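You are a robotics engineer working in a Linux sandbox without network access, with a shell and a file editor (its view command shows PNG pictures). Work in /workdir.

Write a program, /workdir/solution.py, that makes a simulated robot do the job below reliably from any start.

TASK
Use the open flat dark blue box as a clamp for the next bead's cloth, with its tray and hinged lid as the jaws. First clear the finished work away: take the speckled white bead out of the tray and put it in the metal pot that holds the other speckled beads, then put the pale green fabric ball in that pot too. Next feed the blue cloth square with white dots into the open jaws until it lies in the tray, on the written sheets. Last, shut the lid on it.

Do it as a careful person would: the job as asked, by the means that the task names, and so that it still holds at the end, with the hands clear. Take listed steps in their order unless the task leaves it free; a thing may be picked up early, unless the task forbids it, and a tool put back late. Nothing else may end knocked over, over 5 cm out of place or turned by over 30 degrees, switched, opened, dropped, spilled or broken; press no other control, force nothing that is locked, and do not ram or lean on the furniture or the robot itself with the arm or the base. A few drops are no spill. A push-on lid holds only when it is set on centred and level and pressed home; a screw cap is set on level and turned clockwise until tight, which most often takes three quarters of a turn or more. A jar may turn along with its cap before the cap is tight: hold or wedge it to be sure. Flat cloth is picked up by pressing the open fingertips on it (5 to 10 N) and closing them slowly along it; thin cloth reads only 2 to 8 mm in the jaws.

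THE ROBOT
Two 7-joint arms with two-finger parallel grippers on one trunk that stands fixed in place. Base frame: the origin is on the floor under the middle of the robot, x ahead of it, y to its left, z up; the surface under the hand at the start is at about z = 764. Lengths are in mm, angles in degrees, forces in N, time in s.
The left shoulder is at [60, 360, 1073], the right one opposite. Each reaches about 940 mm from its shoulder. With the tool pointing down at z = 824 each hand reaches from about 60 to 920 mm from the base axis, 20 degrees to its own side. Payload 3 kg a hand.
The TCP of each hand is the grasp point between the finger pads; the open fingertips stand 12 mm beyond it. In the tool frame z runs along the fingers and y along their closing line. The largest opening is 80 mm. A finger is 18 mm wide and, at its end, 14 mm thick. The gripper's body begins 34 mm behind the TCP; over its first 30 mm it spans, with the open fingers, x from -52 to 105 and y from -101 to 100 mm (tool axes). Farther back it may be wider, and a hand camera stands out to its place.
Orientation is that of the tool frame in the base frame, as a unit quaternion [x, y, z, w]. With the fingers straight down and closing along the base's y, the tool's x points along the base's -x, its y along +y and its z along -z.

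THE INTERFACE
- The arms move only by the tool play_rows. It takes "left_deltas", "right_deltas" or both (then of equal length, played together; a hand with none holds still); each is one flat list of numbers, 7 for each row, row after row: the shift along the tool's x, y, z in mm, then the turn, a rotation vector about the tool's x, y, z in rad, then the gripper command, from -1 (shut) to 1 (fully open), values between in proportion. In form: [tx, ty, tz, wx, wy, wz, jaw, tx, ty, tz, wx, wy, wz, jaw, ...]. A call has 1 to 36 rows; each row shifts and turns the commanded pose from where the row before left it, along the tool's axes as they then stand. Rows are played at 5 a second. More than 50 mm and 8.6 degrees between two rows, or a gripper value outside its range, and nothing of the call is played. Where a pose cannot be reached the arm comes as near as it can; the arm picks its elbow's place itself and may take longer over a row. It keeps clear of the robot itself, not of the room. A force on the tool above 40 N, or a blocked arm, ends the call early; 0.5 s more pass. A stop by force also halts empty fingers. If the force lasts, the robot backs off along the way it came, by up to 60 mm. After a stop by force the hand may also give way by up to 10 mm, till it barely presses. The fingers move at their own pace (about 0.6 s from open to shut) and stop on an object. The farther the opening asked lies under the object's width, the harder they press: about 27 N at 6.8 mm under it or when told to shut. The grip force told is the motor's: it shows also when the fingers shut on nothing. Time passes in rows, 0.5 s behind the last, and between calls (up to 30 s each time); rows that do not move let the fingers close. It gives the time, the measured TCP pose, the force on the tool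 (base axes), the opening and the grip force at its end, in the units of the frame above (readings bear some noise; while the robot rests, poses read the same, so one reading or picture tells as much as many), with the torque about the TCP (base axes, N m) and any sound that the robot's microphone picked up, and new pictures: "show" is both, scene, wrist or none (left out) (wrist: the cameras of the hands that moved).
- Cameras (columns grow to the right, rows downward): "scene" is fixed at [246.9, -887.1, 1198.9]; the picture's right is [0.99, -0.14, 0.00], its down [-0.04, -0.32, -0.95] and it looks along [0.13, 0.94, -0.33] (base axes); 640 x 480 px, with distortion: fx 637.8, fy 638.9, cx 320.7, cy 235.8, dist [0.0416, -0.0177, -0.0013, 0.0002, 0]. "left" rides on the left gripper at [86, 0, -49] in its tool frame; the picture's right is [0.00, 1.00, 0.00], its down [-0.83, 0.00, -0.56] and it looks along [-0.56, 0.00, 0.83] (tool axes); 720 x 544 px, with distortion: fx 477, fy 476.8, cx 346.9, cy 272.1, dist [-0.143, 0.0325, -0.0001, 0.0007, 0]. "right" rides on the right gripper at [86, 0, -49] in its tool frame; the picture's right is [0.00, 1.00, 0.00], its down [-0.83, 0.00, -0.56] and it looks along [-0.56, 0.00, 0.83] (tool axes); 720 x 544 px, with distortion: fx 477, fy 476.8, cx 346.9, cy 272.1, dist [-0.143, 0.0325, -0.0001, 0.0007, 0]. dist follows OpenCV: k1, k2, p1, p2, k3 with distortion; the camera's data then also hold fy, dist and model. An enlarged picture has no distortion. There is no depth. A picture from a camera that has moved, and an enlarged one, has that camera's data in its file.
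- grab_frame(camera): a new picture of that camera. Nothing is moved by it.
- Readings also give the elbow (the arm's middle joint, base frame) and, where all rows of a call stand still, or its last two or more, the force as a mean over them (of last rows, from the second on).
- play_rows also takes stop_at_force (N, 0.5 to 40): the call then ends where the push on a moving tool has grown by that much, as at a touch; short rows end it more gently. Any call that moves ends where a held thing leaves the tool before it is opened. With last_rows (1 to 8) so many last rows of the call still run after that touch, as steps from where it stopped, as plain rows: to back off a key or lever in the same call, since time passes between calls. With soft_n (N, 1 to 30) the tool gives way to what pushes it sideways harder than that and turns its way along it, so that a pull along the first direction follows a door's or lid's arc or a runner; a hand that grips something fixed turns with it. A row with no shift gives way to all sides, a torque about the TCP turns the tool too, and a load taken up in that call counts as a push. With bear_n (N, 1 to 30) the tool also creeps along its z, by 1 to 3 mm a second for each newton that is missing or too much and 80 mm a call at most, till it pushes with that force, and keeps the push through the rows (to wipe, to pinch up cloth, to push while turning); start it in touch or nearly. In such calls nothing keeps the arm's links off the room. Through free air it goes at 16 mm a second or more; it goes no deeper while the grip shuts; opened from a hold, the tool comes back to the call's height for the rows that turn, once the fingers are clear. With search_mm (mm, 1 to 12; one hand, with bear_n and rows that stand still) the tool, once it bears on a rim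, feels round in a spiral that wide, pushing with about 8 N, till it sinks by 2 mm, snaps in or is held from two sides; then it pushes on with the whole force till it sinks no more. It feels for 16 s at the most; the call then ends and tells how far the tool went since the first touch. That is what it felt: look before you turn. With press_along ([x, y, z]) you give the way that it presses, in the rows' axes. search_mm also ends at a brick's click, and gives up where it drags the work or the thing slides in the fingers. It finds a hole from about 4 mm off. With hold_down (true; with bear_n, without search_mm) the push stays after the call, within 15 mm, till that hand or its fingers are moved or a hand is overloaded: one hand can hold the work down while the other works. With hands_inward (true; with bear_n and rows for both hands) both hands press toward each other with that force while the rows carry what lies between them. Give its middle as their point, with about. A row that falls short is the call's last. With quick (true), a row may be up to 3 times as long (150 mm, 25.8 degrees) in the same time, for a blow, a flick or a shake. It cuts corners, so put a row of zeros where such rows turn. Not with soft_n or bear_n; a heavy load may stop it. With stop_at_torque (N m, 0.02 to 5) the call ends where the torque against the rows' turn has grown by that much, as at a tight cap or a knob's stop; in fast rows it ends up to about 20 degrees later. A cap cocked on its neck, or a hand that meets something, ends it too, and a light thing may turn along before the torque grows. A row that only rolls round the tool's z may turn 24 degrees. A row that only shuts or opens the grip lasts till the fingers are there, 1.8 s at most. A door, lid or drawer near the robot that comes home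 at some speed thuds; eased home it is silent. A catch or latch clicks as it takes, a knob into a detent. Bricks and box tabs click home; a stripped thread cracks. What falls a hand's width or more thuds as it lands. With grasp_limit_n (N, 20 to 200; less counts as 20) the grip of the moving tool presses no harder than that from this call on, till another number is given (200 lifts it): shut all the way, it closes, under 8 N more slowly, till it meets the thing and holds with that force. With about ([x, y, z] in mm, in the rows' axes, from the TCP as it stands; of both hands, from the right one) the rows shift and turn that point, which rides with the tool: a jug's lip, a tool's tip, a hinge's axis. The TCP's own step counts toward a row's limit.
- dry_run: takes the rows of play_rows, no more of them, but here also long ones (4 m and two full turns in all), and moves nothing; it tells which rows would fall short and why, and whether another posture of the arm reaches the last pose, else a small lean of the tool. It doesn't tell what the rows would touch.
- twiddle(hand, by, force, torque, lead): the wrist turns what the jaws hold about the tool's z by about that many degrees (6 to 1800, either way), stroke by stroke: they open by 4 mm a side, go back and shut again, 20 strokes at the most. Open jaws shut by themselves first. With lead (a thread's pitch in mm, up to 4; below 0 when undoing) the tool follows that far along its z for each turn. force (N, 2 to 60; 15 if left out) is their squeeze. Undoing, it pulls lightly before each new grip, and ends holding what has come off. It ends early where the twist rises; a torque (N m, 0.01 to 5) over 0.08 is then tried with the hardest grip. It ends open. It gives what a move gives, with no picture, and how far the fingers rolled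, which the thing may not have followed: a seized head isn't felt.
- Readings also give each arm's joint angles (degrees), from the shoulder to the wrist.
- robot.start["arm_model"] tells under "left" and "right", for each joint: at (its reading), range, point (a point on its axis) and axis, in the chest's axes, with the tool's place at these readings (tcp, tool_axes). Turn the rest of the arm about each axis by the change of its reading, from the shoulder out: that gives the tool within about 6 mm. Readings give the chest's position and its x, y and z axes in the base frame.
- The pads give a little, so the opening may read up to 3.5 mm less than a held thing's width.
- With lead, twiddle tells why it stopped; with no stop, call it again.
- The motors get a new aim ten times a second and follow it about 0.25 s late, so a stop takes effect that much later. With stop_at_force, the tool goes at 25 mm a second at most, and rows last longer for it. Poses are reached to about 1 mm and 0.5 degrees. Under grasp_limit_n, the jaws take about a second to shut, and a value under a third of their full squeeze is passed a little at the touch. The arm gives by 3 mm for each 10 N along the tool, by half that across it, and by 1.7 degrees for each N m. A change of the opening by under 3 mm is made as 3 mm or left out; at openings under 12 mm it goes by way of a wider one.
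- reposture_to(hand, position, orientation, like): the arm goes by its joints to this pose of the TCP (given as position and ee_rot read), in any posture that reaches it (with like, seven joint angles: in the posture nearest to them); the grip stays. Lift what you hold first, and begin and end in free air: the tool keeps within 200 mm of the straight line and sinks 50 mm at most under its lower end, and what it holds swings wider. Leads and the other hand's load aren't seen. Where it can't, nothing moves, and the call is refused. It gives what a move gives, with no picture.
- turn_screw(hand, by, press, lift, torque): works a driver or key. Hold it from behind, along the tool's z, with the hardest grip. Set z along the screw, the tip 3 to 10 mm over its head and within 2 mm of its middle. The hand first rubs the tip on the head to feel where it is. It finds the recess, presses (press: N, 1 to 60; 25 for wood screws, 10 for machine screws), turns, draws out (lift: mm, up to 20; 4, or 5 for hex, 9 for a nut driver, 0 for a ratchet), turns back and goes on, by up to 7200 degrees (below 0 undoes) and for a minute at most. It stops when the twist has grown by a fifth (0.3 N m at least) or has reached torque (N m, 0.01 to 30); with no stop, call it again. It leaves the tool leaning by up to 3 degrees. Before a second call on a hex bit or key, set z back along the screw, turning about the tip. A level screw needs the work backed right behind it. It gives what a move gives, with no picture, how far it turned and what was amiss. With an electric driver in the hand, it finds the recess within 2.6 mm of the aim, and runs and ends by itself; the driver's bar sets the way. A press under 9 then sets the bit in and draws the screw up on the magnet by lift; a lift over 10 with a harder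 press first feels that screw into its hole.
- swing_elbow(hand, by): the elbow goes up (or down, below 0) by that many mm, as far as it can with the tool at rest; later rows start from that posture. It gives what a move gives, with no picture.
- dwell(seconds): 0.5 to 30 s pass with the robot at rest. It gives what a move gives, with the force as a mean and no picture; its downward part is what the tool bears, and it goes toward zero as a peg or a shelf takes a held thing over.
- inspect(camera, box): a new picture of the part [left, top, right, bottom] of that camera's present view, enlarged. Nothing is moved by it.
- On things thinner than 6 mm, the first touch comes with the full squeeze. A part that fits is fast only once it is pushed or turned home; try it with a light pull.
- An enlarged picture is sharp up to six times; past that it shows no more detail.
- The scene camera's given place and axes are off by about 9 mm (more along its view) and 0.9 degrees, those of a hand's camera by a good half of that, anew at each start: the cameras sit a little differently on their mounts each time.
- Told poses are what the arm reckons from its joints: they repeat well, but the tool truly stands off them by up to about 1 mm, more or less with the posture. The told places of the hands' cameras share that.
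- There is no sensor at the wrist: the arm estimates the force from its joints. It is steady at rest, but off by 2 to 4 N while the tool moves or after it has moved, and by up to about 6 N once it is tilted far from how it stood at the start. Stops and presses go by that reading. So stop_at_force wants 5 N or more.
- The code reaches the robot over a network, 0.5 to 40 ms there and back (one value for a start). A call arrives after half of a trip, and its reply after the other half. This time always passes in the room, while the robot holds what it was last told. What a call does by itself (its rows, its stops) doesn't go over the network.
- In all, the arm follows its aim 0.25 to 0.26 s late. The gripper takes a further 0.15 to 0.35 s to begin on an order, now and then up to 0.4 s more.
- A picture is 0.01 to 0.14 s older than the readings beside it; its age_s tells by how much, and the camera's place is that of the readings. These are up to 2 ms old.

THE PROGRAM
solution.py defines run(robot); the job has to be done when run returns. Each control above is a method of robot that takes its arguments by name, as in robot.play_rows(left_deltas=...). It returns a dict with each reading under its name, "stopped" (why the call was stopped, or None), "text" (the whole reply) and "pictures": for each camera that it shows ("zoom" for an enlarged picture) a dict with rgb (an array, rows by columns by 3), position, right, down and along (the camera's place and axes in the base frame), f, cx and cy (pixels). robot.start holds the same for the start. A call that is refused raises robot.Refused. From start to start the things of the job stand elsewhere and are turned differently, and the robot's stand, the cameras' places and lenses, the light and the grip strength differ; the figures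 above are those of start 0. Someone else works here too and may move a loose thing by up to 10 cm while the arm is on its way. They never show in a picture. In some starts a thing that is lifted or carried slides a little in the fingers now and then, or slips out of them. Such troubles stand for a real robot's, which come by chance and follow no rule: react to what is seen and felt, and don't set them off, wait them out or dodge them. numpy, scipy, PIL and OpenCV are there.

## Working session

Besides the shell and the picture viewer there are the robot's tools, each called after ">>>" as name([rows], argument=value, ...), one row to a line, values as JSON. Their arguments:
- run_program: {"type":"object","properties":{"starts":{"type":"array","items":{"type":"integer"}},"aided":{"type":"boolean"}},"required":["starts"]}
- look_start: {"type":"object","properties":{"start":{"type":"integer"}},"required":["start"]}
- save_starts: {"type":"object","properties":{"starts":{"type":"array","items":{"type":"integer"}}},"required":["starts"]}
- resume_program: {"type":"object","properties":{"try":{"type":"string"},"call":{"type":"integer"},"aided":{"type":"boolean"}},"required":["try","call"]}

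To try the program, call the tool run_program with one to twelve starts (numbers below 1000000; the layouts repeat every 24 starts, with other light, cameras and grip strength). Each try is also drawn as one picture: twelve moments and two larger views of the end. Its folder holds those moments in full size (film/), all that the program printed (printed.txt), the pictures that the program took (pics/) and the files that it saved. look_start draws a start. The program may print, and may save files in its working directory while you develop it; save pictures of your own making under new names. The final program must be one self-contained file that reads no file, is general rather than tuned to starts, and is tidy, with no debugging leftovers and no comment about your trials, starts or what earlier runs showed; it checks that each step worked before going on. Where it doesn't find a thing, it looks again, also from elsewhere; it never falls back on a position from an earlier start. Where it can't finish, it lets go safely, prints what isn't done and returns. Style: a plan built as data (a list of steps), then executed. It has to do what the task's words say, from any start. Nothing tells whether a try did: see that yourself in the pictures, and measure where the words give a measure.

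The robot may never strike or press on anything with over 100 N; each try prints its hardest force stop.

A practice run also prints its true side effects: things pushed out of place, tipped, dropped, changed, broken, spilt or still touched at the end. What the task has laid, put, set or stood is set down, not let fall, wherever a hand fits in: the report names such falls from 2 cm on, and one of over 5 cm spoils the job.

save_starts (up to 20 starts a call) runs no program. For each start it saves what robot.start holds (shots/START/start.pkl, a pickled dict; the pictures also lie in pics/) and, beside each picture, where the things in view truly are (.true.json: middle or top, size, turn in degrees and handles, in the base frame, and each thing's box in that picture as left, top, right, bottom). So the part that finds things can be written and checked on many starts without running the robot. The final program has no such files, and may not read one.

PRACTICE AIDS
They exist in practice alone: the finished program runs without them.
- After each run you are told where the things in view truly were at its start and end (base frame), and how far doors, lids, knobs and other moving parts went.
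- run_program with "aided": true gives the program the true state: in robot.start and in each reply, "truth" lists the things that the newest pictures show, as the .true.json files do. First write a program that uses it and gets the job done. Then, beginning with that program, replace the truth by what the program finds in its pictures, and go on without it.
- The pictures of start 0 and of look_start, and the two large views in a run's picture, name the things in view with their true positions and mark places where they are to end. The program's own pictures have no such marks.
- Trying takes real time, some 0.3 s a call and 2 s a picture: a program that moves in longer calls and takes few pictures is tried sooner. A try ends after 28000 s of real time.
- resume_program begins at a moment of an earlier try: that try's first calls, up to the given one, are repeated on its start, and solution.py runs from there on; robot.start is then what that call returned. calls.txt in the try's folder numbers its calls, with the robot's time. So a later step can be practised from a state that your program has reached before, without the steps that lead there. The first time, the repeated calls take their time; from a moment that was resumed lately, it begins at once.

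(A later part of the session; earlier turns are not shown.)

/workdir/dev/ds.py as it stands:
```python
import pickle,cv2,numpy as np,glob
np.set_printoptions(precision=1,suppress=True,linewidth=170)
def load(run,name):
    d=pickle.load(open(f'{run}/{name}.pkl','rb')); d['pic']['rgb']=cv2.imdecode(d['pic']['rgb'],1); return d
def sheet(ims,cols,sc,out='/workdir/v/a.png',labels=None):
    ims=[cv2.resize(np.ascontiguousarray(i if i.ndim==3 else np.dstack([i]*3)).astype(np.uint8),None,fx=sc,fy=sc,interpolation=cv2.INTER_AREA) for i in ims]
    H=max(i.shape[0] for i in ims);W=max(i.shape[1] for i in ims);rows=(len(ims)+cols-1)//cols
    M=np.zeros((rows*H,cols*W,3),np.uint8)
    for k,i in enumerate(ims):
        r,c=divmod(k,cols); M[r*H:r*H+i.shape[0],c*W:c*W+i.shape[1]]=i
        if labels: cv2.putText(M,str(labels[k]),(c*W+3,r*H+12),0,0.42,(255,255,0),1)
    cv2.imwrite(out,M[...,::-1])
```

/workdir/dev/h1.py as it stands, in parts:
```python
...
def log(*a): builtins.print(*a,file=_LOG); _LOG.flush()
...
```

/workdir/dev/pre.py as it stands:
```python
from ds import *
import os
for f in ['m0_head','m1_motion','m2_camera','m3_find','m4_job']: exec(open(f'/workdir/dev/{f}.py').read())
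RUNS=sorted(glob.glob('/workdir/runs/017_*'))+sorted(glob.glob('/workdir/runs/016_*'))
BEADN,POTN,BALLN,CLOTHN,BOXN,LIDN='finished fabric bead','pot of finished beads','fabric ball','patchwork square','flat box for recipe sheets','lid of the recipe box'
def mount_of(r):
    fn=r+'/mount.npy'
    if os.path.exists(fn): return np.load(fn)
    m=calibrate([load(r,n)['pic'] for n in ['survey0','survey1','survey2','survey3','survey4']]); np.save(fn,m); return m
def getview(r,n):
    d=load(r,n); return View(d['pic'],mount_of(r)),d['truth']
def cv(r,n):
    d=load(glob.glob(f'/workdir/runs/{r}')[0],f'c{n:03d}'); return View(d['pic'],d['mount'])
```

>>> run_program(starts=[168,1009,2018,3003,40012,5021,600006,7015])

```text
start 168: the program ran to its end; ended at 178 s after 122 calls; force stops 0; side effects: none; picture: runs/019_start168/film.png
truly, at the start (base frame, mm): finished fabric bead middle [388.0, 141.0, 777.0], turned -91.0 degrees; pot of finished beads middle [271.0, -281.0, 790.0], turned -91.0 degrees; fabric ball middle [655.0, 31.0, 781.0], turned -90.0 degrees; patchwork square middle [370.0, 390.0, 760.0], its own corners [[311.0, 441.0, 760.0], [319.0, 331.0, 760.0], [429.0, 339.0, 760.0], [421.0, 449.0, 760.0]], 100% lying open; flat box for recipe sheets middle [410.0, 170.0, 766.0], turned -90.0 degrees; lid of the recipe box middle [502.0, 170.0, 837.0], turned to 110.0 degrees (shut 0.0, open 110.0); bail of the small aluminium pot middle [775.0, -156.0, 828.0], turned to -0.0 degrees (shut 0.0, open 165.0); leather thimble middle [666.0, -25.0, 772.0], turned -82.0 degrees; stray fabric scrap middle [634.0, -9.0, 766.0], its own corners [[628.0, 5.0, 766.0], [627.0, -17.0, 766.0], [639.0, -18.0, 766.0], [640.0, -7.0, 766.0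]], 100% lying open; fabric scrap middle [681.0, -69.0, 766.0], its own corners [[677.0, -68.0, 766.0], [677.0, -72.0, 766.0], [686.0, -69.0, 766.0], [682.0, -65.0, 766.0]], 100% lying open; fabric scrap middle [680.0, -76.0, 766.0], its own corners [[677.0, -71.0, 766.0], [675.0, -81.0, 766.0], [682.0, -84.0, 766.0], [685.0, -70.0, 767.0]], 100% lying open; fabric scrap middle [688.0, -64.0, 766.0], its own corners [[685.0, -60.0, 766.0], [685.0, -69.0, 766.0], [690.0, -68.0, 766.0], [692.0, -59.0, 766.0]], 100% lying open; fabric scrap middle [685.0, -81.0, 766.0], its own corners [[683.0, -77.0, 767.0], [681.0, -85.0, 766.0], [687.0, -86.0, 766.0], [689.0, -77.0, 766.0]], 100% lying open; fabric scrap middle [698.0, -58.0, 766.0], its own corners [[693.0, -57.0, 766.0], [693.0, -62.0, 766.0], [703.0, -62.0, 766.0], [702.0, -52.0, 766.0]], 100% lying open; fabric scrap middle [702.0, -37.0, 766.0], its own corners [[699.0, -30.0, 766.0], [698.0, -42.0, 766.0], [708.0, -40.0, 766.0], [708.0, -40.0, 766.0]], 100% lying open; fabric scrap middle [695.0, -74.0, 766.0], its own corners [[686.0, -69.0, 767.0], [684.0, -78.0, 766.0], [703.0, -79.0, 766.0], [709.0, -70.0, 766.0]], 100% lying open
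truly, at the end (base frame, mm): pot of finished beads middle [268.0, -280.0, 790.0], turned -92.0 degrees; fabric ball middle [300.0, -269.0, 800.0], turned 21.0 degrees; patchwork square middle [411.0, 160.0, 767.0], its own corners [[360.0, 203.0, 765.0], [391.0, 110.0, 765.0], [462.0, 159.0, 771.0], [457.0, 204.0, 770.0]], 66% lying open; flat box for recipe sheets middle [410.0, 170.0, 766.0], turned -90.0 degrees; lid of the recipe box middle [502.0, 170.0, 837.0], turned to 110.0 degrees (shut 0.0, open 110.0); recipe sheet middle [410.0, 170.0, 764.0], its own corners [[351.0, 234.0, 764.0], [354.0, 104.0, 764.0], [469.0, 106.0, 764.0], [466.0, 236.0, 764.0]], 100% lying open; recipe sheet middle [410.0, 170.0, 764.0], its own corners [[354.0, 236.0, 764.0], [352.0, 106.0, 764.0], [467.0, 104.0, 764.0], [469.0, 234.0, 764.0]], 100% lying open; frosted craft mat middle [685.0, 101.0, 765.0], turned -90.0 degrees; stray fabric scrap middle [634.0, -9.0, 766.0], its own corners [[628.0, 5.0, 766.0], [627.0, -17.0, 766.0], [639.0, -18.0, 766.0], [640.0, -7.0, 766.0]], 100% lying open; stray fabric scrap middle [710.0, 76.0, 766.0], its own corners [[699.0, 81.0, 766.0], [696.0, 75.0, 766.0], [728.0, 70.0, 766.0], [717.0, 80.0, 766.0]], 100% lying open; leather thimble middle [666.0, -25.0, 772.0], turned -82.0 degrees; thread spool middle [757.0, 119.0, 791.0], turned 134.0 degrees; stray fabric scrap middle [733.0, 9.0, 766.0], its own corners [[727.0, 11.0, 766.0], [732.0, 4.0, 766.0], [739.0, 7.0, 767.0], [735.0, 17.0, 766.0]], 100% lying open; pincushion middle [775.0, 268.0, 788.0], turned -90.0 degrees; stray fabric scrap middle [748.0, 30.0, 766.0], its own corners [[739.0, 35.0, 766.0], [739.0, 35.0, 766.0], [756.0, 19.0, 766.0], [749.0, 38.0, 766.0]], 100%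 lying open; stray fabric scrap middle [740.0, 12.0, 766.0], its own corners [[735.0, 16.0, 766.0], [737.0, 6.0, 766.0], [745.0, 8.0, 766.0], [742.0, 18.0, 766.0]], 100% lying open
truly, parts that move: lid of the recipe box turns from 0 (shut) to 110 (open) degrees: 110 at the start, 110 to 110 on the way, 110 at the end; bail of the small aluminium pot turns from 0 (shut) to 165 (open) degrees: -0 at the start, -0 to -0 on the way, -0 at the end; bail of the pot of finished beads turns from 0 (shut) to 165 (open) degrees: -0 at the start, -0 to -0 on the way, -0 at the end; sewing box lid turns from 0 (shut) to 93 (open) degrees: -0 at the start, -0 to -0 on the way, -0 at the end; second drawer of the notions chest slides from 0 (shut) to 140 (open) mm: 0 at the start, 0 to 0 on the way, 0 at the end; third drawer of the notions chest slides from 0 (shut) to 140 (open) mm: 0 at the start, 0 to 0 on the way, 0 at the end; top drawer of the notions chest slides from 0 (shut) to 140 (open) mm: 0 at the start, 0 to 0 on the way, 0 at the end; craft scale tare button slides from 0 (shut) to 2 (open) mm: -0 at the start, -0 to -0 on the way, -0 at the end
feed the dotted cloth into the tray: the cloth was not caught
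feed the dotted cloth into the tray: the fingers do not come down on the cloth
feed the dotted cloth into the tray: the fingers do not come down on the cloth
feed the dotted cloth into the tray: the fingers do not come down on the cloth
feed the dotted cloth into the tray: the fingers do not come down on the cloth
Not done: feed the dotted cloth into the tray; shut the lid

start 1009: the program ran to its end; ended at 119 s after 68 calls; force stops 0; side effects: none; picture: runs/019_start1009/film.png
truly, at the start (base frame, mm): finished fabric bead middle [388.0, 41.0, 777.0], turned -91.0 degrees; pot of finished beads middle [333.0, -426.0, 790.0], turned 64.0 degrees; fabric ball middle [655.0, -70.0, 781.0], turned -90.0 degrees; patchwork square middle [370.0, 290.0, 760.0], its own corners [[311.0, 341.0, 760.0], [319.0, 231.0, 760.0], [429.0, 239.0, 760.0], [421.0, 349.0, 760.0]], 100% lying open; flat box for recipe sheets middle [410.0, 70.0, 766.0], turned -90.0 degrees; lid of the recipe box middle [502.0, 70.0, 837.0], turned to 110.0 degrees (shut 0.0, open 110.0); glass-headed pin middle [761.0, 183.0, 809.0], turned -47.0 degrees; glass-headed pin middle [752.0, 166.0, 808.0], turned 4.0 degrees; glass-headed pin middle [779.0, 191.0, 808.0], turned -99.0 degrees; long darning needle middle [762.0, 149.0, 817.0], turned 56.0 degrees; glass-headed pin middle [793.0, 178.0, 809.0], turned -150.0 degrees; glass-headed pin middle [781.0, 148.0, 809.0], turned 107.0 degrees; scrap bowl middle [740.0, 355.0, 782.0], turned -90.0 degrees; glass-headed pin middle [797.0, 159.0, 808.0], turned 159.0 degrees; pincushion middle [775.0, 168.0, 788.0], turned -90.0 degrees; lid middle [880.0, 330.0, 839.0], turned -90.0 degrees
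truly, at the end (base frame, mm): finished fabric bead middle [324.0, -443.0, 792.0], turned -116.0 degrees; pot of finished beads middle [333.0, -426.0, 790.0], turned 64.0 degrees; fabric ball middle [349.0, -428.0, 801.0], turned -155.0 degrees; flat box for recipe sheets middle [411.0, 70.0, 766.0], turned -90.0 degrees; lid of the recipe box middle [409.0, 70.0, 773.0], turned to -0.0 degrees (shut 0.0, open 110.0); frosted craft mat middle [684.0, 0.0, 765.0], turned -90.0 degrees; stray fabric scrap middle [634.0, -109.0, 766.0], its own corners [[628.0, -95.0, 766.0], [627.0, -117.0, 766.0], [639.0, -118.0, 766.0], [640.0, -107.0, 766.0]], 100% lying open; stray fabric scrap middle [710.0, -24.0, 766.0], its own corners [[699.0, -19.0, 766.0], [696.0, -25.0, 766.0], [728.0, -30.0, 766.0], [717.0, -21.0, 766.0]], 100% lying open; glass-headed pin middle [752.0, 166.0, 808.0], turned 4.0 degrees; leather thimble middle [666.0, -125.0, 772.0], turned -82.0 degrees; long darning needle middle [762.0, 149.0, 817.0], turned 56.0 degrees; thread spool middle [757.0, 19.0, 791.0], turned 134.0 degrees; glass-headed pin middle [761.0, 183.0, 809.0], turned -47.0 degrees; thread end middle [741.0, -3.0, 768.0]; glass-headed pin middle [781.0, 148.0, 809.0], turned 107.0 degrees; glass-headed pin middle [779.0, 191.0, 808.0], turned -99.0 degrees
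truly, parts that move: lid of the recipe box turns from 0 (shut) to 110 (open) degrees: 110 at the start, -0 to 110 on the way, -0 at the end; bail of the pot of finished beads turns from 0 (shut) to 165 (open) degrees: -0 at the start, -0 to -0 on the way, -0 at the end; sewing box lid turns from 0 (shut) to 93 (open) degrees: -0 at the start, -0 to -0 on the way, -0 at the end; bail of the small aluminium pot turns from 0 (shut) to 165 (open) degrees: -0 at the start, -0 to -0 on the way, -0 at the end
The job is done.

start 2018: the program ran to its end; ended at 121 s after 68 calls; force stops 0; side effects: none; picture: runs/019_start2018/film.png
truly, at the start (base frame, mm): finished fabric bead middle [388.0, 91.0, 777.0], turned -91.0 degrees; pot of finished beads middle [385.0, -292.0, 790.0], turned -155.0 degrees; fabric ball middle [655.0, -19.0, 781.0], turned -90.0 degrees; patchwork square middle [370.0, 340.0, 760.0], its own corners [[311.0, 391.0, 760.0], [319.0, 281.0, 760.0], [429.0, 289.0, 760.0], [421.0, 399.0, 760.0]], 100% lying open; flat box for recipe sheets middle [410.0, 120.0, 766.0], turned -90.0 degrees; lid of the recipe box middle [502.0, 120.0, 837.0], turned to 110.0 degrees (shut 0.0, open 110.0); stray fabric scrap middle [634.0, -59.0, 766.0], its own corners [[628.0, -45.0, 766.0], [627.0, -67.0, 766.0], [639.0, -68.0, 766.0], [640.0, -57.0, 766.0]], 100% lying open; leather thimble middle [666.0, -75.0, 772.0], turned -82.0 degrees; fabric scrap middle [680.0, -126.0, 766.0], its own corners [[677.0, -121.0, 766.0], [675.0, -131.0, 766.0], [682.0, -134.0, 766.0], [685.0, -120.0, 767.0]], 100% lying open; fabric scrap middle [681.0, -119.0, 766.0], its own corners [[677.0, -118.0, 766.0], [677.0, -122.0, 766.0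], [686.0, -119.0, 766.0], [682.0, -115.0, 766.0]], 100% lying open; sewing box lid middle [642.0, -331.0, 813.0], turned to -0.0 degrees (shut 0.0, open 93.0); fabric scrap middle [685.0, -131.0, 766.0], its own corners [[683.0, -127.0, 767.0], [681.0, -135.0, 766.0], [687.0, -136.0, 766.0], [689.0, -127.0, 766.0]], 100% lying open; fabric scrap middle [688.0, -114.0, 766.0], its own corners [[685.0, -110.0, 766.0], [685.0, -119.0, 766.0], [690.0, -118.0, 766.0], [692.0, -109.0, 766.0]], 100% lying open; bail of the small aluminium pot middle [775.0, -206.0, 828.0], turned to -0.0 degrees (shut 0.0, open 165.0); fabric scrap middle [695.0, -124.0, 766.0], its own corners [[686.0, -119.0, 767.0], [684.0, -128.0, 766.0], [703.0, -129.0, 766.0], [709.0, -120.0, 766.0]], 100% lying open; fabric scrap middle [698.0, -136.0, 766.0], its own corners [[692.0, -131.0, 766.0], [699.0, -140.0, 766.0], [702.0, -141.0, 766.0], [700.0, -133.0, 766.0]], 100% lying open
truly, at the end (base frame, mm): finished fabric bead middle [382.0, -310.0, 793.0], turned -87.0 degrees; pot of finished beads middle [385.0, -292.0, 790.0], turned -154.0 degrees; fabric ball middle [400.0, -288.0, 800.0], turned -144.0 degrees; patchwork square middle [412.0, 121.0, 766.0], its own corners [[355.0, 172.0, 765.0], [370.0, 65.0, 765.0], [462.0, 69.0, 765.0], [465.0, 175.0, 765.0]], 96% lying open; flat box for recipe sheets middle [410.0, 120.0, 766.0], turned -90.0 degrees; lid of the recipe box middle [409.0, 120.0, 773.0], turned to -0.0 degrees (shut 0.0, open 110.0); recipe sheet middle [411.0, 117.0, 764.0], its own corners [[350.0, 180.0, 764.0], [357.0, 50.0, 764.0], [471.0, 55.0, 764.0], [465.0, 185.0, 764.0]], 100% lying open; recipe sheet middle [411.0, 118.0, 764.0], its own corners [[352.0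, 183.0, 764.0], [354.0, 53.0, 764.0], [469.0, 54.0, 764.0], [467.0, 184.0, 764.0]], 100% lying open; frosted craft mat middle [684.0, 51.0, 765.0], turned -90.0 degrees; stray fabric scrap middle [634.0, -59.0, 766.0], its own corners [[628.0, -45.0, 766.0], [627.0, -67.0, 766.0], [639.0, -68.0, 766.0], [640.0, -57.0, 766.0]], 100% lying open; stray fabric scrap middle [710.0, 26.0, 766.0], its own corners [[699.0, 31.0, 766.0], [696.0, 25.0, 766.0], [728.0, 20.0, 766.0], [717.0, 30.0, 766.0]], 100% lying open; leather thimble middle [666.0, -75.0, 772.0], turned -82.0 degrees; long darning needle middle [762.0, 199.0, 817.0], turned 56.0 degrees; thread spool middle [757.0, 69.0, 791.0], turned 134.0 degrees; glass-headed pin middle [781.0, 199.0, 809.0], turned 107.0 degrees; stray fabric scrap middle [733.0, -41.0, 766.0], its own corners [[727.0, -39.0, 766.0], [732.0, -46.0, 766.0], [739.0, -43.0, 767.0], [735.0, -33.0, 766.0]], 100% lying open
truly, parts that move: lid of the recipe box turns from 0 (shut) to 110 (open) degrees: 110 at the start, -0 to 110 on the way, -0 at the end; sewing box lid turns from 0 (shut) to 93 (open) degrees: -0 at the start, -0 to -0 on the way, -0 at the end; bail of the small aluminium pot turns from 0 (shut) to 165 (open) degrees: -0 at the start, -0 to -0 on the way, -0 at the end; bail of the pot of finished beads turns from 0 (shut) to 165 (open) degrees: -0 at the start, -0 to -0 on the way, -0 at the end
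The job is done.

start 3003: the program ran to its end; ended at 119 s after 68 calls; force stops 0; side effects: none; picture: runs/019_start3003/film.png
truly, at the start (base frame, mm): finished fabric bead middle [388.0, 41.0, 777.0], turned -91.0 degrees; pot of finished beads middle [330.0, -231.0, 790.0], turned 144.0 degrees; fabric ball middle [655.0, -69.0, 781.0], turned -90.0 degrees; patchwork square middle [370.0, 290.0, 760.0], its own corners [[311.0, 341.0, 760.0], [319.0, 231.0, 760.0], [429.0, 239.0, 760.0], [421.0, 349.0, 760.0]], 100% lying open; flat box for recipe sheets middle [410.0, 70.0, 766.0], turned -90.0 degrees; lid of the recipe box middle [502.0, 70.0, 837.0], turned to 110.0 degrees (shut 0.0, open 110.0); glass-headed pin middle [761.0, 183.0, 809.0], turned -47.0 degrees; glass-headed pin middle [779.0, 191.0, 808.0], turned -99.0 degrees; scrap bowl middle [740.0, 355.0, 782.0], turned -90.0 degrees; long darning needle middle [762.0, 149.0, 817.0], turned 56.0 degrees; glass-headed pin middle [793.0, 178.0, 809.0], turned -150.0 degrees; glass-headed pin middle [781.0, 149.0, 809.0], turned 107.0 degrees; glass-headed pin middle [797.0, 159.0, 808.0], turned 159.0 degrees; pincushion middle [775.0, 168.0, 788.0], turned -90.0 degrees; stray fabric scrap middle [634.0, -109.0, 766.0], its own corners [[628.0, -95.0, 766.0], [627.0, -117.0, 766.0], [639.0, -118.0, 766.0], [640.0, -107.0, 766.0]], 100% lying open; lid middle [880.0, 330.0, 839.0], turned -90.0 degrees
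truly, at the end (base frame, mm): finished fabric bead middle [346.0, -243.0, 791.0], turned -95.0 degrees; pot of finished beads middle [330.0, -231.0, 790.0], turned 144.0 degrees; fabric ball middle [317.0, -224.0, 802.0], turned -145.0 degrees; flat box for recipe sheets middle [410.0, 70.0, 766.0], turned -90.0 degrees; lid of the recipe box middle [409.0, 70.0, 773.0], turned to -0.0 degrees (shut 0.0, open 110.0); frosted craft mat middle [685.0, 1.0, 765.0], turned -90.0 degrees; stray fabric scrap middle [634.0, -109.0, 766.0], its own corners [[628.0, -95.0, 766.0], [627.0, -117.0, 766.0], [639.0, -118.0, 766.0], [640.0, -107.0, 766.0]], 100% lying open; stray fabric scrap middle [710.0, -24.0, 766.0], its own corners [[699.0, -19.0, 766.0], [696.0, -25.0, 766.0], [728.0, -30.0, 766.0], [717.0, -20.0, 766.0]], 100% lying open; bail of the pot of finished beads middle [289.0, -201.0, 822.0], turned to -0.0 degrees (shut 0.0, open 165.0); leather thimble middle [666.0, -125.0, 772.0], turned -82.0 degrees; long darning needle middle [762.0, 149.0, 817.0], turned 56.0 degrees; finished fabric bead middle [351.0, -211.0, 777.0], turned 44.0 degrees; thread spool middle [757.0, 19.0, 791.0], turned 134.0 degrees; glass-headed pin middle [761.0, 183.0, 809.0], turned -47.0 degrees; glass-headed pin middle [781.0, 149.0, 809.0], turned 107.0 degrees; finished fabric bead middle [365.0, -236.0, 777.0], turned 27.0 degrees
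truly, parts that move: lid of the recipe box turns from 0 (shut) to 110 (open) degrees: 110 at the start, -0 to 110 on the way, -0 at the end; bail of the pot of finished beads turns from 0 (shut) to 165 (open) degrees: -0 at the start, -0 to -0 on the way, -0 at the end; sewing box lid turns from 0 (shut) to 93 (open) degrees: -0 at the start, -0 to -0 on the way, -0 at the end; bail of the small aluminium pot turns from 0 (shut) to 165 (open) degrees: -0 at the start, -0 to -0 on the way, -0 at the end
The job is done.

start 40012: the program ran to its end; ended at 172 s after 122 calls; force stops 0; side effects: none; picture: runs/019_start40012/film.png
truly, at the start (base frame, mm): finished fabric bead middle [388.0, 41.0, 777.0], turned -91.0 degrees; pot of finished beads middle [306.0, -409.0, 790.0], turned 168.0 degrees; fabric ball middle [655.0, -70.0, 781.0], turned -90.0 degrees; patchwork square middle [370.0, 290.0, 760.0], its own corners [[311.0, 341.0, 760.0], [319.0, 231.0, 760.0], [429.0, 239.0, 760.0], [421.0, 349.0, 760.0]], 100% lying open; flat box for recipe sheets middle [410.0, 70.0, 766.0], turned -90.0 degrees; lid of the recipe box middle [502.0, 70.0, 837.0], turned to 110.0 degrees (shut 0.0, open 110.0); bail of the small aluminium pot middle [775.0, -256.0, 828.0], turned to -0.0 degrees (shut 0.0, open 165.0); small aluminium pot middle [771.0, -205.0, 796.0], turned -85.0 degrees; fabric scrap middle [685.0, -181.0, 766.0], its own corners [[683.0, -177.0, 767.0], [681.0, -185.0, 766.0], [687.0, -186.0, 766.0], [689.0, -177.0, 766.0]], 100% lying open; fabric scrap middle [680.0, -176.0, 766.0], its own corners [[677.0, -171.0, 766.0], [675.0, -181.0, 766.0], [682.0, -184.0, 766.0], [685.0, -170.0, 767.0]], 100% lying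 open; fabric scrap middle [698.0, -186.0, 766.0], its own corners [[692.0, -181.0, 766.0], [699.0, -190.0, 766.0], [702.0, -191.0, 766.0], [700.0, -183.0, 766.0]], 100% lying open; fabric scrap middle [681.0, -169.0, 766.0], its own corners [[677.0, -168.0, 766.0], [677.0, -172.0, 766.0], [686.0, -170.0, 766.0], [682.0, -165.0, 766.0]], 100% lying open; thread cone middle [775.0, -207.0, 787.0], turned -135.0 degrees; fabric scrap middle [695.0, -174.0, 766.0], its own corners [[686.0, -169.0, 767.0], [684.0, -178.0, 766.0], [703.0, -179.0, 766.0], [709.0, -170.0, 766.0]], 100% lying open; fabric scrap middle [699.0, -181.0, 766.0], its own corners [[694.0, -178.0, 766.0], [694.0, -185.0, 766.0], [704.0, -185.0, 766.0], [705.0, -177.0, 766.0]], 100% lying open; fabric scrap middle [688.0, -164.0, 766.0], its own corners [[685.0, -160.0, 766.0], [685.0, -169.0, 766.0], [690.0, -168.0, 766.0], [692.0, -159.0, 766.0]], 100% lying open
truly, at the end (base frame, mm): finished fabric bead middle [287.0, -402.0, 789.0], turned -134.0 degrees; pot of finished beads middle [306.0, -409.0, 790.0], turned 168.0 degrees; fabric ball middle [329.0, -393.0, 802.0], turned 50.0 degrees; patchwork square middle [408.0, 60.0, 768.0], its own corners [[358.0, 93.0, 765.0], [402.0, 54.0, 765.0], [438.0, 77.0, 776.0], [449.0, 104.0, 771.0]], 51% lying open; flat box for recipe sheets middle [410.0, 70.0, 766.0], turned -90.0 degrees; lid of the recipe box middle [502.0, 70.0, 837.0], turned to 110.0 degrees (shut 0.0, open 110.0); recipe sheet middle [410.0, 70.0, 764.0], its own corners [[352.0, 134.0, 764.0], [353.0, 4.0, 764.0], [468.0, 5.0, 764.0], [467.0, 135.0, 764.0]], 100% lying open; recipe sheet middle [410.0, 70.0, 764.0], its own corners [[354.0, 136.0, 764.0], [351.0, 6.0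, 764.0], [466.0, 3.0, 764.0], [469.0, 133.0, 764.0]], 100% lying open; frosted craft mat middle [684.0, 0.0, 765.0], turned -90.0 degrees; stray fabric scrap middle [634.0, -109.0, 766.0], its own corners [[628.0, -95.0, 766.0], [627.0, -117.0, 766.0], [639.0, -118.0, 766.0], [640.0, -107.0, 766.0]], 100% lying open; stray fabric scrap middle [710.0, -24.0, 766.0], its own corners [[699.0, -19.0, 766.0], [696.0, -25.0, 766.0], [728.0, -30.0, 766.0], [717.0, -21.0, 766.0]], 100% lying open; leather thimble middle [666.0, -125.0, 772.0], turned -82.0 degrees; long darning needle middle [762.0, 149.0, 817.0], turned 56.0 degrees; thread spool middle [757.0, 19.0, 791.0], turned 134.0 degrees; stray fabric scrap middle [733.0, -91.0, 766.0], its own corners [[727.0, -90.0, 766.0], [732.0, -96.0, 766.0], [739.0, -93.0, 767.0], [735.0, -83.0, 766.0]], 100% lying open; pincushion middle [775.0, 168.0, 788.0], turned -90.0 degrees
truly, parts that move: lid of the recipe box turns from 0 (shut) to 110 (open) degrees: 110 at the start, 110 to 110 on the way, 110 at the end; bail of the small aluminium pot turns from 0 (shut) to 165 (open) degrees: -0 at the start, -0 to -0 on the way, -0 at the end; bail of the pot of finished beads turns from 0 (shut) to 165 (open) degrees: -0 at the start, -0 to -0 on the way, -0 at the end; sewing box lid turns from 0 (shut) to 93 (open) degrees: -0 at the start, -0 to -0 on the way, -0 at the end; second drawer of the notions chest slides from 0 (shut) to 140 (open) mm: 0 at the start, 0 to 0 on the way, 0 at the end; third drawer of the notions chest slides from 0 (shut) to 140 (open) mm: 0 at the start, 0 to 0 on the way, 0 at the end; top drawer of the notions chest slides from 0 (shut) to 140 (open) mm: 0 at the start, 0 to 0 on the way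, 0 at the end; craft scale tare button slides from 0 (shut) to 2 (open) mm: -0 at the start, -0 to -0 on the way, -0 at the end
feed the dotted cloth into the tray: the cloth was not caught
feed the dotted cloth into the tray: the fingers do not come down on the cloth
feed the dotted cloth into the tray: the fingers do not come down on the cloth
feed the dotted cloth into the tray: the fingers do not come down on the cloth
feed the dotted cloth into the tray: the fingers do not come down on the cloth
Not done: feed the dotted cloth into the tray; shut the lid

start 5021: the program ran to its end; ended at 118 s after 68 calls; force stops 0; side effects: none; picture: runs/019_start5021/film.png
truly, at the start (base frame, mm): finished fabric bead middle [388.0, 91.0, 777.0], turned -91.0 degrees; pot of finished beads middle [374.0, -109.0, 790.0], turned 177.0 degrees; fabric ball middle [655.0, -20.0, 781.0], turned -90.0 degrees; patchwork square middle [370.0, 340.0, 760.0], its own corners [[311.0, 391.0, 760.0], [319.0, 281.0, 760.0], [429.0, 289.0, 760.0], [421.0, 399.0, 760.0]], 100% lying open; flat box for recipe sheets middle [410.0, 120.0, 766.0], turned -90.0 degrees; lid of the recipe box middle [502.0, 120.0, 837.0], turned to 110.0 degrees (shut 0.0, open 110.0); scrap bowl middle [740.0, 405.0, 782.0], turned -90.0 degrees; finished fabric bead middle [705.0, 527.0, 773.0], turned -90.0 degrees; bail of the small aluminium pot middle [775.0, -206.0, 828.0], turned to -0.0 degrees (shut 0.0, open 165.0); small aluminium pot middle [771.0, -155.0, 796.0], turned -85.0 degrees; threaded needle middle [654.0, -28.0, 787.0], turned 83.0 degrees; craft scale tare button middle [674.0, 630.0, 779.0], slid to -0.0 (shut 0.0, open 2.0); glass-headed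 pin middle [761.0, 233.0, 809.0], turned -47.0 degrees; thread cone middle [775.0, -157.0, 787.0], turned -135.0 degrees; leather thimble middle [666.0, -75.0, 772.0], turned -82.0 degrees; glass-headed pin middle [752.0, 216.0, 808.0], turned 4.0 degrees
truly, at the end (base frame, mm): finished fabric bead middle [387.0, -89.0, 794.0], turned -73.0 degrees; pot of finished beads middle [374.0, -109.0, 790.0], turned 177.0 degrees; fabric ball middle [365.0, -118.0, 798.0], turned -154.0 degrees; flat box for recipe sheets middle [410.0, 120.0, 766.0], turned -90.0 degrees; lid of the recipe box middle [409.0, 120.0, 773.0], turned to -0.0 degrees (shut 0.0, open 110.0); recipe sheet middle [410.0, 120.0, 764.0], its own corners [[352.0, 184.0, 764.0], [354.0, 54.0, 764.0], [469.0, 55.0, 764.0], [466.0, 185.0, 764.0]], 100% lying open; recipe sheet middle [410.0, 120.0, 764.0], its own corners [[354.0, 186.0, 764.0], [352.0, 56.0, 764.0], [467.0, 54.0, 764.0], [469.0, 184.0, 764.0]], 100% lying open; finished fabric bead middle [376.0, -74.0, 777.0], turned 88.0 degrees; finished fabric bead middle [405.0, -93.0, 777.0], turned 61.0 degrees; bail of the pot of finished beads middle [324.0, -106.0, 822.0], turned to -0.0 degrees (shut 0.0, open 165.0); finished fabric bead middle [353.0, -89.0, 777.0], turned 77.0 degrees; finished fabric bead middle [378.0, -105.0, 776.0], turned 82.0 degrees; frosted craft mat middle [685.0, 50.0, 765.0], turned -90.0 degrees; stray fabric scrap middle [634.0, -59.0, 766.0], its own corners [[628.0, -45.0, 766.0], [627.0, -67.0, 766.0], [639.0, -68.0, 766.0], [640.0, -57.0, 766.0]], 100% lying open; stray fabric scrap middle [710.0, 26.0, 766.0], its own corners [[699.0, 31.0, 766.0], [696.0, 25.0, 766.0], [728.0, 20.0, 766.0], [717.0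, 29.0, 766.0]], 100% lying open; glass-headed pin middle [752.0, 216.0, 808.0], turned 4.0 degrees
truly, parts that move: lid of the recipe box turns from 0 (shut) to 110 (open) degrees: 110 at the start, -0 to 110 on the way, -0 at the end; bail of the small aluminium pot turns from 0 (shut) to 165 (open) degrees: -0 at the start, -0 to -0 on the way, -0 at the end; craft scale tare button slides from 0 (shut) to 2 (open) mm: -0 at the start, -0 to -0 on the way, -0 at the end; bail of the pot of finished beads turns from 0 (shut) to 165 (open) degrees: -0 at the start, -0 to -0 on the way, -0 at the end; sewing box lid turns from 0 (shut) to 93 (open) degrees: -0 at the start, -0 to -0 on the way, -0 at the end; top drawer of the notions chest slides from 0 (shut) to 140 (open) mm: 0 at the start, 0 to 0 on the way, 0 at the end; second drawer of the notions chest slides from 0 (shut) to 140 (open) mm: 0 at the start, 0 to 0 on the way, 0 at the end
The job is done.

start 600006: the program ran to its end; ended at 117 s after 68 calls; force stops 0; side effects: none; picture: runs/019_start600006/film.png
truly, at the start (base frame, mm): finished fabric bead middle [388.0, 91.0, 777.0], turned -91.0 degrees; pot of finished beads middle [344.0, -88.0, 790.0], turned -162.0 degrees; fabric ball middle [655.0, -20.0, 781.0], turned -90.0 degrees; patchwork square middle [370.0, 340.0, 760.0], its own corners [[311.0, 391.0, 760.0], [319.0, 281.0, 760.0], [429.0, 289.0, 760.0], [421.0, 399.0, 760.0]], 100% lying open; flat box for recipe sheets middle [410.0, 120.0, 766.0], turned -90.0 degrees; lid of the recipe box middle [502.0, 120.0, 837.0], turned to 110.0 degrees (shut 0.0, open 110.0); stray fabric scrap middle [634.0, -59.0, 766.0], its own corners [[628.0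, -45.0, 766.0], [627.0, -67.0, 766.0], [639.0, -68.0, 766.0], [640.0, -57.0, 766.0]], 100% lying open; leather thimble middle [666.0, -75.0, 772.0], turned -82.0 degrees; fabric scrap middle [680.0, -126.0, 766.0], its own corners [[677.0, -121.0, 766.0], [675.0, -131.0, 766.0], [682.0, -134.0, 766.0], [685.0, -120.0, 767.0]], 100% lying open; fabric scrap middle [681.0, -119.0, 766.0], its own corners [[677.0, -118.0, 766.0], [677.0, -122.0, 766.0], [686.0, -120.0, 766.0], [682.0, -115.0, 766.0]], 100% lying open; fabric scrap middle [685.0, -131.0, 766.0], its own corners [[683.0, -127.0, 767.0], [681.0, -135.0, 766.0], [687.0, -136.0, 766.0], [689.0, -127.0, 766.0]], 100% lying open; fabric scrap middle [688.0, -114.0, 766.0], its own corners [[685.0, -110.0, 766.0], [685.0, -119.0, 766.0], [690.0, -118.0, 766.0], [692.0, -109.0, 766.0]], 100% lying open; finished fabric bead middle [370.0, -99.0, 777.0], turned 98.0 degrees; fabric scrap middle [695.0, -124.0, 766.0], its own corners [[686.0, -119.0, 767.0], [684.0, -128.0, 766.0], [703.0, -129.0, 766.0], [709.0, -120.0, 766.0]], 100% lying open; fabric scrap middle [698.0, -108.0, 766.0], its own corners [[693.0, -107.0, 766.0], [693.0, -113.0, 766.0], [703.0, -112.0, 766.0], [702.0, -102.0, 766.0]], 100% lying open; fabric scrap middle [699.0, -116.0, 766.0], its own corners [[690.0, -111.0, 766.0], [687.0, -121.0, 766.0], [710.0, -122.0, 766.0], [710.0, -111.0, 766.0]], 100% lying open
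truly, at the end (base frame, mm): finished fabric bead middle [366.0, -85.0, 794.0], turned -71.0 degrees; pot of finished beads middle [344.0, -88.0, 790.0], turned -162.0 degrees; fabric ball middle [333.0, -91.0, 799.0], turned -97.0 degrees; patchwork square middle [410.0, 121.0, 766.0], its own corners [[352.0, 170.0, 765.0], [373.0, 64.0, 765.0], [457.0, 73.0, 765.0], [462.0, 176.0, 765.0]], 93% lying open; flat box for recipe sheets middle [410.0, 120.0, 766.0], turned -90.0 degrees; lid of the recipe box middle [409.0, 120.0, 773.0], turned to -0.0 degrees (shut 0.0, open 110.0); recipe sheet middle [410.0, 119.0, 764.0], its own corners [[351.0, 183.0, 764.0], [354.0, 53.0, 764.0], [469.0, 55.0, 764.0], [466.0, 185.0, 764.0]], 100% lying open; recipe sheet middle [410.0, 120.0, 764.0], its own corners [[354.0, 186.0, 764.0], [351.0, 56.0, 764.0], [466.0, 54.0, 764.0], [469.0, 184.0, 764.0]], 100% lying open; finished fabric bead middle [374.0, -70.0, 777.0], turned 106.0 degrees; finished fabric bead middle [340.0, -60.0, 777.0], turned 98.0 degrees; finished fabric bead middle [349.0, -90.0, 777.0], turned 99.0 degrees; finished fabric bead middle [373.0, -101.0, 777.0], turned 95.0 degrees; finished fabric bead middle [318.0, -77.0, 777.0], turned 98.0 degrees; bail of the pot of finished beads middle [296.0, -103.0, 822.0], turned to -0.0 degrees (shut 0.0, open 165.0); frosted craft mat middle [685.0, 50.0, 765.0], turned -90.0 degrees; finished fabric bead middle [348.0, -116.0, 777.0], turned 98.0 degrees
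truly, parts that move: lid of the recipe box turns from 0 (shut) to 110 (open) degrees: 110 at the start, -0 to 110 on the way, -0 at the end; bail of the pot of finished beads turns from 0 (shut) to 165 (open) degrees: -0 at the start, -0 to -0 on the way, -0 at the end; sewing box lid turns from 0 (shut) to 93 (open) degrees: -0 at the start, -0 to -0 on the way, -0 at the end; bail of the small aluminium pot turns from 0 (shut) to 165 (open) degrees: -0 at the start, -0 to -0 on the way, -0 at the end; craft scale tare button slides from 0 (shut) to 2 (open) mm: -0 at the start, -0 to -0 on the way, -0 at the end
The job is done.

start 7015: the program ran to its end; ended at 125 s after 68 calls; force stops 0; side effects: none; picture: runs/019_start7015/film.png
truly, at the start (base frame, mm): finished fabric bead middle [388.0, 91.0, 777.0], turned -91.0 degrees; pot of finished beads middle [390.0, -101.0, 790.0], turned 58.0 degrees; fabric ball middle [655.0, -20.0, 781.0], turned -90.0 degrees; patchwork square middle [370.0, 340.0, 760.0], its own corners [[311.0, 391.0, 760.0], [319.0, 281.0, 760.0], [429.0, 289.0, 760.0], [421.0, 399.0, 760.0]], 100% lying open; flat box for recipe sheets middle [410.0, 120.0, 766.0], turned -90.0 degrees; lid of the recipe box middle [502.0, 120.0, 837.0], turned to 110.0 degrees (shut 0.0, open 110.0); bail of the pot of finished beads middle [416.0, -58.0, 822.0], turned to -0.0 degrees (shut 0.0, open 165.0); finished fabric bead middle [396.0, -73.0, 777.0], turned -42.0 degrees; finished fabric bead middle [417.0, -92.0, 777.0], turned -42.0 degrees; finished fabric bead middle [369.0, -82.0, 777.0], turned -42.0 degrees; finished fabric bead middle [390.0, -101.0, 777.0], turned -42.0 degrees; finished fabric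 bead middle [411.0, -120.0, 777.0], turned -42.0 degrees; finished fabric bead middle [363.0, -110.0, 777.0], turned -42.0 degrees; finished fabric bead middle [384.0, -129.0, 777.0], turned -42.0 degrees; recipe sheet middle [410.0, 120.0, 764.0], its own corners [[351.0, 184.0, 764.0], [354.0, 54.0, 764.0], [469.0, 56.0, 764.0], [466.0, 186.0, 764.0]], 100% lying open; recipe sheet middle [410.0, 120.0, 764.0], its own corners [[354.0, 186.0, 764.0], [351.0, 56.0, 764.0], [466.0, 54.0, 764.0], [469.0, 184.0, 764.0]], 100% lying open
truly, at the end (base frame, mm): finished fabric bead middle [373.0, -119.0, 791.0], turned -158.0 degrees; pot of finished beads middle [387.0, -102.0, 790.0], turned 57.0 degrees; fabric ball middle [399.0, -98.0, 801.0], turned -143.0 degrees; patchwork square middle [412.0, 120.0, 766.0], its own corners [[355.0, 171.0, 765.0], [370.0, 65.0, 765.0], [458.0, 70.0, 765.0], [465.0, 174.0, 765.0]], 95% lying open; flat box for recipe sheets middle [411.0, 120.0, 766.0], turned -90.0 degrees; lid of the recipe box middle [410.0, 120.0, 773.0], turned to -0.0 degrees (shut 0.0, open 110.0); recipe sheet middle [411.0, 120.0, 764.0], its own corners [[352.0, 183.0, 764.0], [355.0, 53.0, 764.0], [470.0, 56.0, 764.0], [467.0, 186.0, 764.0]], 100% lying open; recipe sheet middle [412.0, 120.0, 764.0], its own corners [[355.0, 186.0, 764.0], [353.0, 56.0, 764.0], [468.0, 54.0, 764.0], [470.0, 184.0, 764.0]], 100% lying open; bail of the pot of finished beads middle [415.0, -59.0, 822.0], turned to -0.0 degrees (shut 0.0, open 165.0); finished fabric bead middle [394.0, -74.0, 777.0], turned -43.0 degrees; finished fabric bead middle [415.0, -94.0, 777.0], turned -43.0 degrees; finished fabric bead middle [366.0, -83.0, 777.0], turned -43.0 degrees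; finished fabric bead middle [384.0, -102.0, 777.0], turned -43.0 degrees; finished fabric bead middle [408.0, -121.0, 777.0], turned -43.0 degrees; finished fabric bead middle [354.0, -113.0, 777.0], turned -58.0 degrees; frosted craft mat middle [685.0, 50.0, 765.0], turned -90.0 degrees
truly, parts that move: lid of the recipe box turns from 0 (shut) to 110 (open) degrees: 110 at the start, -0 to 110 on the way, -0 at the end; bail of the pot of finished beads turns from 0 (shut) to 165 (open) degrees: -0 at the start, -0 to -0 on the way, -0 at the end; sewing box lid turns from 0 (shut) to 93 (open) degrees: -0 at the start, -0 to -0 on the way, -0 at the end; bail of the small aluminium pot turns from 0 (shut) to 165 (open) degrees: -0 at the start, -0 to -0 on the way, -0 at the end
The job is done.
```

```bash
cd /workdir; for s in 168 40012; do echo == $s; sed -n '/found dotted/,$p' runs/019_start$s/log.txt | head -36 | cut -c1-150 | sed 's/stop=None//' | grep -v '^found open' | head -30; done; grep -h tail runs/019*/log.txt | tr '\n' ' '
cd dev; cat > t.py <<'E'
from pre import *
import re
ims=[];lab=[]
for s in (168,40012):
    L=[int(l.split()[0]) for l in open(f'/workdir/runs/019_start{s}/log.txt') if ' snap ' in l]
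    for n in [n for n in L if n>=43][:4]: ims.append(cv(f'019_start{s}',n).rgb); lab.append(f'{s} {n}')
sheet(ims,4,0.62,labels=lab)
E
python t.py
```

```text
== 168
found dotted cloth [371.4 391.7] 4.0 was [372.  381.8]
44 t=84.5 move/travel/pinch r [373.5 346.5 842. ] gap 40.6 F [0.3 1.1 0.4] 
45 t=85.4 move/pinch/feed_cloth r [374.1 347.7 782.4] gap 40.6 F [0.  1.2 1.1] 
46 t=87.3 feel/pinch/feed_cloth r [374.5 347.2 773.5] gap 40.6 F [0.7 0.4 2.5] stop=stopped in row 7 (right hand): the force on the tool changed by as
47 t=88.7 grip/pinch/feed_cloth r [374.9 348.1 773.3] gap 40.3 F [-0.8 -1.   9.6] 
48 t=90.2 grip/pinch/feed_cloth r [374.2 348.3 773.6] gap 0.0 F [-1.5  0.3  9.4] 
RES feed the dotted cloth into the tray: the cloth was not caught
49 t=91.2 grip/recover/carry_out r [374.2 348.3 773.6] gap 0.0 F [-1.5  0.3  9.6] 
50 t=92.9 move/rise/recover r [375.1 347.9 854.1] gap 0.0 F [-0.4  0.4 -0.8] 
51 t=95.8 move/travel/look_at r [450.9 172.3 963. ] gap 80.0 F [-0.1 -0.5  0.9] 
52 snap ['look_at', 'find', '_f'] []
53 t=97.9 move/travel/look_at r [452.5 169.8 964.8] gap 80.0 F [0.2 0.5 0.2] 
54 snap ['look_at', 'find', '_f'] []
55 t=100.8 move/travel/look_at r [363.1 334.7 960.5] gap 80.0 F [-0.2  0.   0.5] 
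56 snap ['look_at', 'find', '_f'] []
found dotted cloth [371.9 374.6] 4.9 was [373.7 361.7]
57 t=103.8 move/travel/pinch r [372.9 355.4 842.7] gap 44.0 F [-0.2 -1.4  2. ] 
58 t=104.7 move/pinch/feed_cloth r [372.9 355.  780.8] gap 44.0 F [ 0.5 -0.9  0.1] 
59 t=106.5 feel/pinch/feed_cloth r [373.8 355.5 773.6] gap 44.0 F [-0.7  1.   0.9] stop=stopped in row 6 (right hand): the force on the tool changed b
60 t=107.9 grip/pinch/feed_cloth r [374.4 356.6 773.3] gap 43.5 F [-1.4 -1.5 10.2] 
61 t=109.8 grip/pinch/feed_cloth r [373.9 356.8 773.5] gap 1.8 F [-0.8  0.1 10.1] 
62 t=112.0 move/feed_cloth/carry_out r [373.9 343.2 825.7] gap 1.8 F [-1.4  0.8  0.3] 
63 t=114.1 move/feed_cloth/carry_out r [412.4 280.8 831. ] gap 1.8 F [1.5 0.8 0. ] 
64 snap ['feed_cloth', 'carry_out', 'run'] []
RES tail None
65 t=116.4 move/feed_cloth/carry_out r [411.8 186.6 830.8] gap 1.8 F [0.5 2.4 0.7] 
66 t=118.4 move/feed_cloth/carry_out r [412.8 144.6 782.1] gap 1.8 F [-0.8  0.8  1.2] 
67 t=119.7 grip/feed_cloth/carry_out r [412.7 144.7 782.1] gap 15.8 F [-0.8  0.7  1.1] 
68 t=121.1 move/rise/feed_cloth r [413.1 144.2 814. ] gap 15.8 F [-1.2  0.9 -1.4] 
69 t=123.1 move/travel/look_at r [451.4 171.8 963.3] gap 79.7 F [-0.8  0.6 -0.4] 
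== 40012
found dotted cloth [371.8 291.3] 4.1 was [370.3 292. ]
44 t=83.2 move/travel/pinch r [375.  246.8 842.1] gap 43.8 F [-1.2 -1.8 -0.4] 
45 t=84.2 move/pinch/feed_cloth r [375.1 247.3 783.1] gap 41.0 F [-1.  -3.4  0.2] 
46 t=86.1 feel/pinch/feed_cloth r [375.7 247.6 773.1] gap 41.0 F [ 1.9 -1.9  1.3] stop=stopped in row 7 (right hand): the force on the tool changed by
47 t=87.4 grip/pinch/feed_cloth r [375.8 247.6 772.7] gap 40.6 F [ 0.6 -3.7  9.3] 
48 t=88.9 grip/pinch/feed_cloth r [375.9 248.3 773.1] gap 0.0 F [ 1.3 -2.   8.8] 
RES feed the dotted cloth into the tray: the cloth was not caught
49 t=89.8 grip/recover/carry_out r [375.9 248.3 773.1] gap 0.0 F [ 1.3 -1.9  8.8] 
50 t=91.5 move/rise/recover r [375.2 246.8 854.3] gap 0.0 F [ 0.5 -2.6 -1.7] 
51 t=94.4 move/travel/look_at r [452.8  73.4 964.4] gap 80.0 F [ 0.6 -0.5 -0.8] 
52 snap ['look_at', 'find', '_f'] []
53 t=96.3 move/travel/look_at r [450.1  70.7 963.3] gap 80.0 F [-0.7  0.1 -1.9] 
54 snap ['look_at', 'find', '_f'] []
55 t=98.2 move/travel/look_at r [413.5 258.  959.9] gap 80.0 F [-0.2 -0.7 -1.9] 
56 snap ['look_at', 'find', '_f'] []
RES MOVED dotted cloth [371.9 274.9] 7.3 was [372.2 258.3]
57 t=100.1 move/travel/pinch r [373.8 258.4 843.3] gap 44.0 F [ 0.4 -2.3 -0.4] 
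58 t=101.0 move/pinch/feed_cloth r [374.4 256.6 781.6] gap 44.0 F [-0.7 -1.7  0.3] 
59 t=102.8 feel/pinch/feed_cloth r [374.8 257.5 773. ] gap 44.0 F [ 0.  -0.8  0.3] stop=stopped in row 7 (right hand): the force on the tool changed b
60 t=104.1 grip/pinch/feed_cloth r [375.3 257.9 772.5] gap 43.8 F [-0.3 -1.2  8.4] 
61 t=106.1 grip/pinch/feed_cloth r [374.8 258.8 772.9] gap 1.8 F [-0.3 -0.3 10.1] 
62 t=108.2 move/feed_cloth/carry_out r [375.  245.1 825. ] gap 1.8 F [-0.5 -0.2 -0.1] 
63 t=110.1 move/feed_cloth/carry_out r [411.1 181.9 830.8] gap 1.8 F [-0.4 -2.4 -2.6] 
64 snap ['feed_cloth', 'carry_out', 'run'] []
RES tail None
65 t=112.4 move/feed_cloth/carry_out r [409.1  86.3 830.3] gap 1.8 F [ 1.  -1.7 -1.2] 
66 t=114.3 move/feed_cloth/carry_out r [411.3  44.3 781.3] gap 1.8 F [-1.3 -0.7 -1.1] 
67 t=115.6 grip/feed_cloth/carry_out r [411.3  44.3 781.3] gap 15.7 F [-0.9 -0.7 -1.2] 
68 t=116.9 move/rise/feed_cloth r [411.5  44.  812.3] gap 15.7 F [ 0.7 -1.   0.2] 
69 t=119.0 move/travel/look_at r [450.3  71.7 964.6] gap 80.0 F [-0.4 -0.1  0. ] 
RES tail 6.2 RES tail None RES tail -1.7 RES tail 1.7 RES tail None RES tail 1.5 RES tail 2.8 RES tail 5.2 
```

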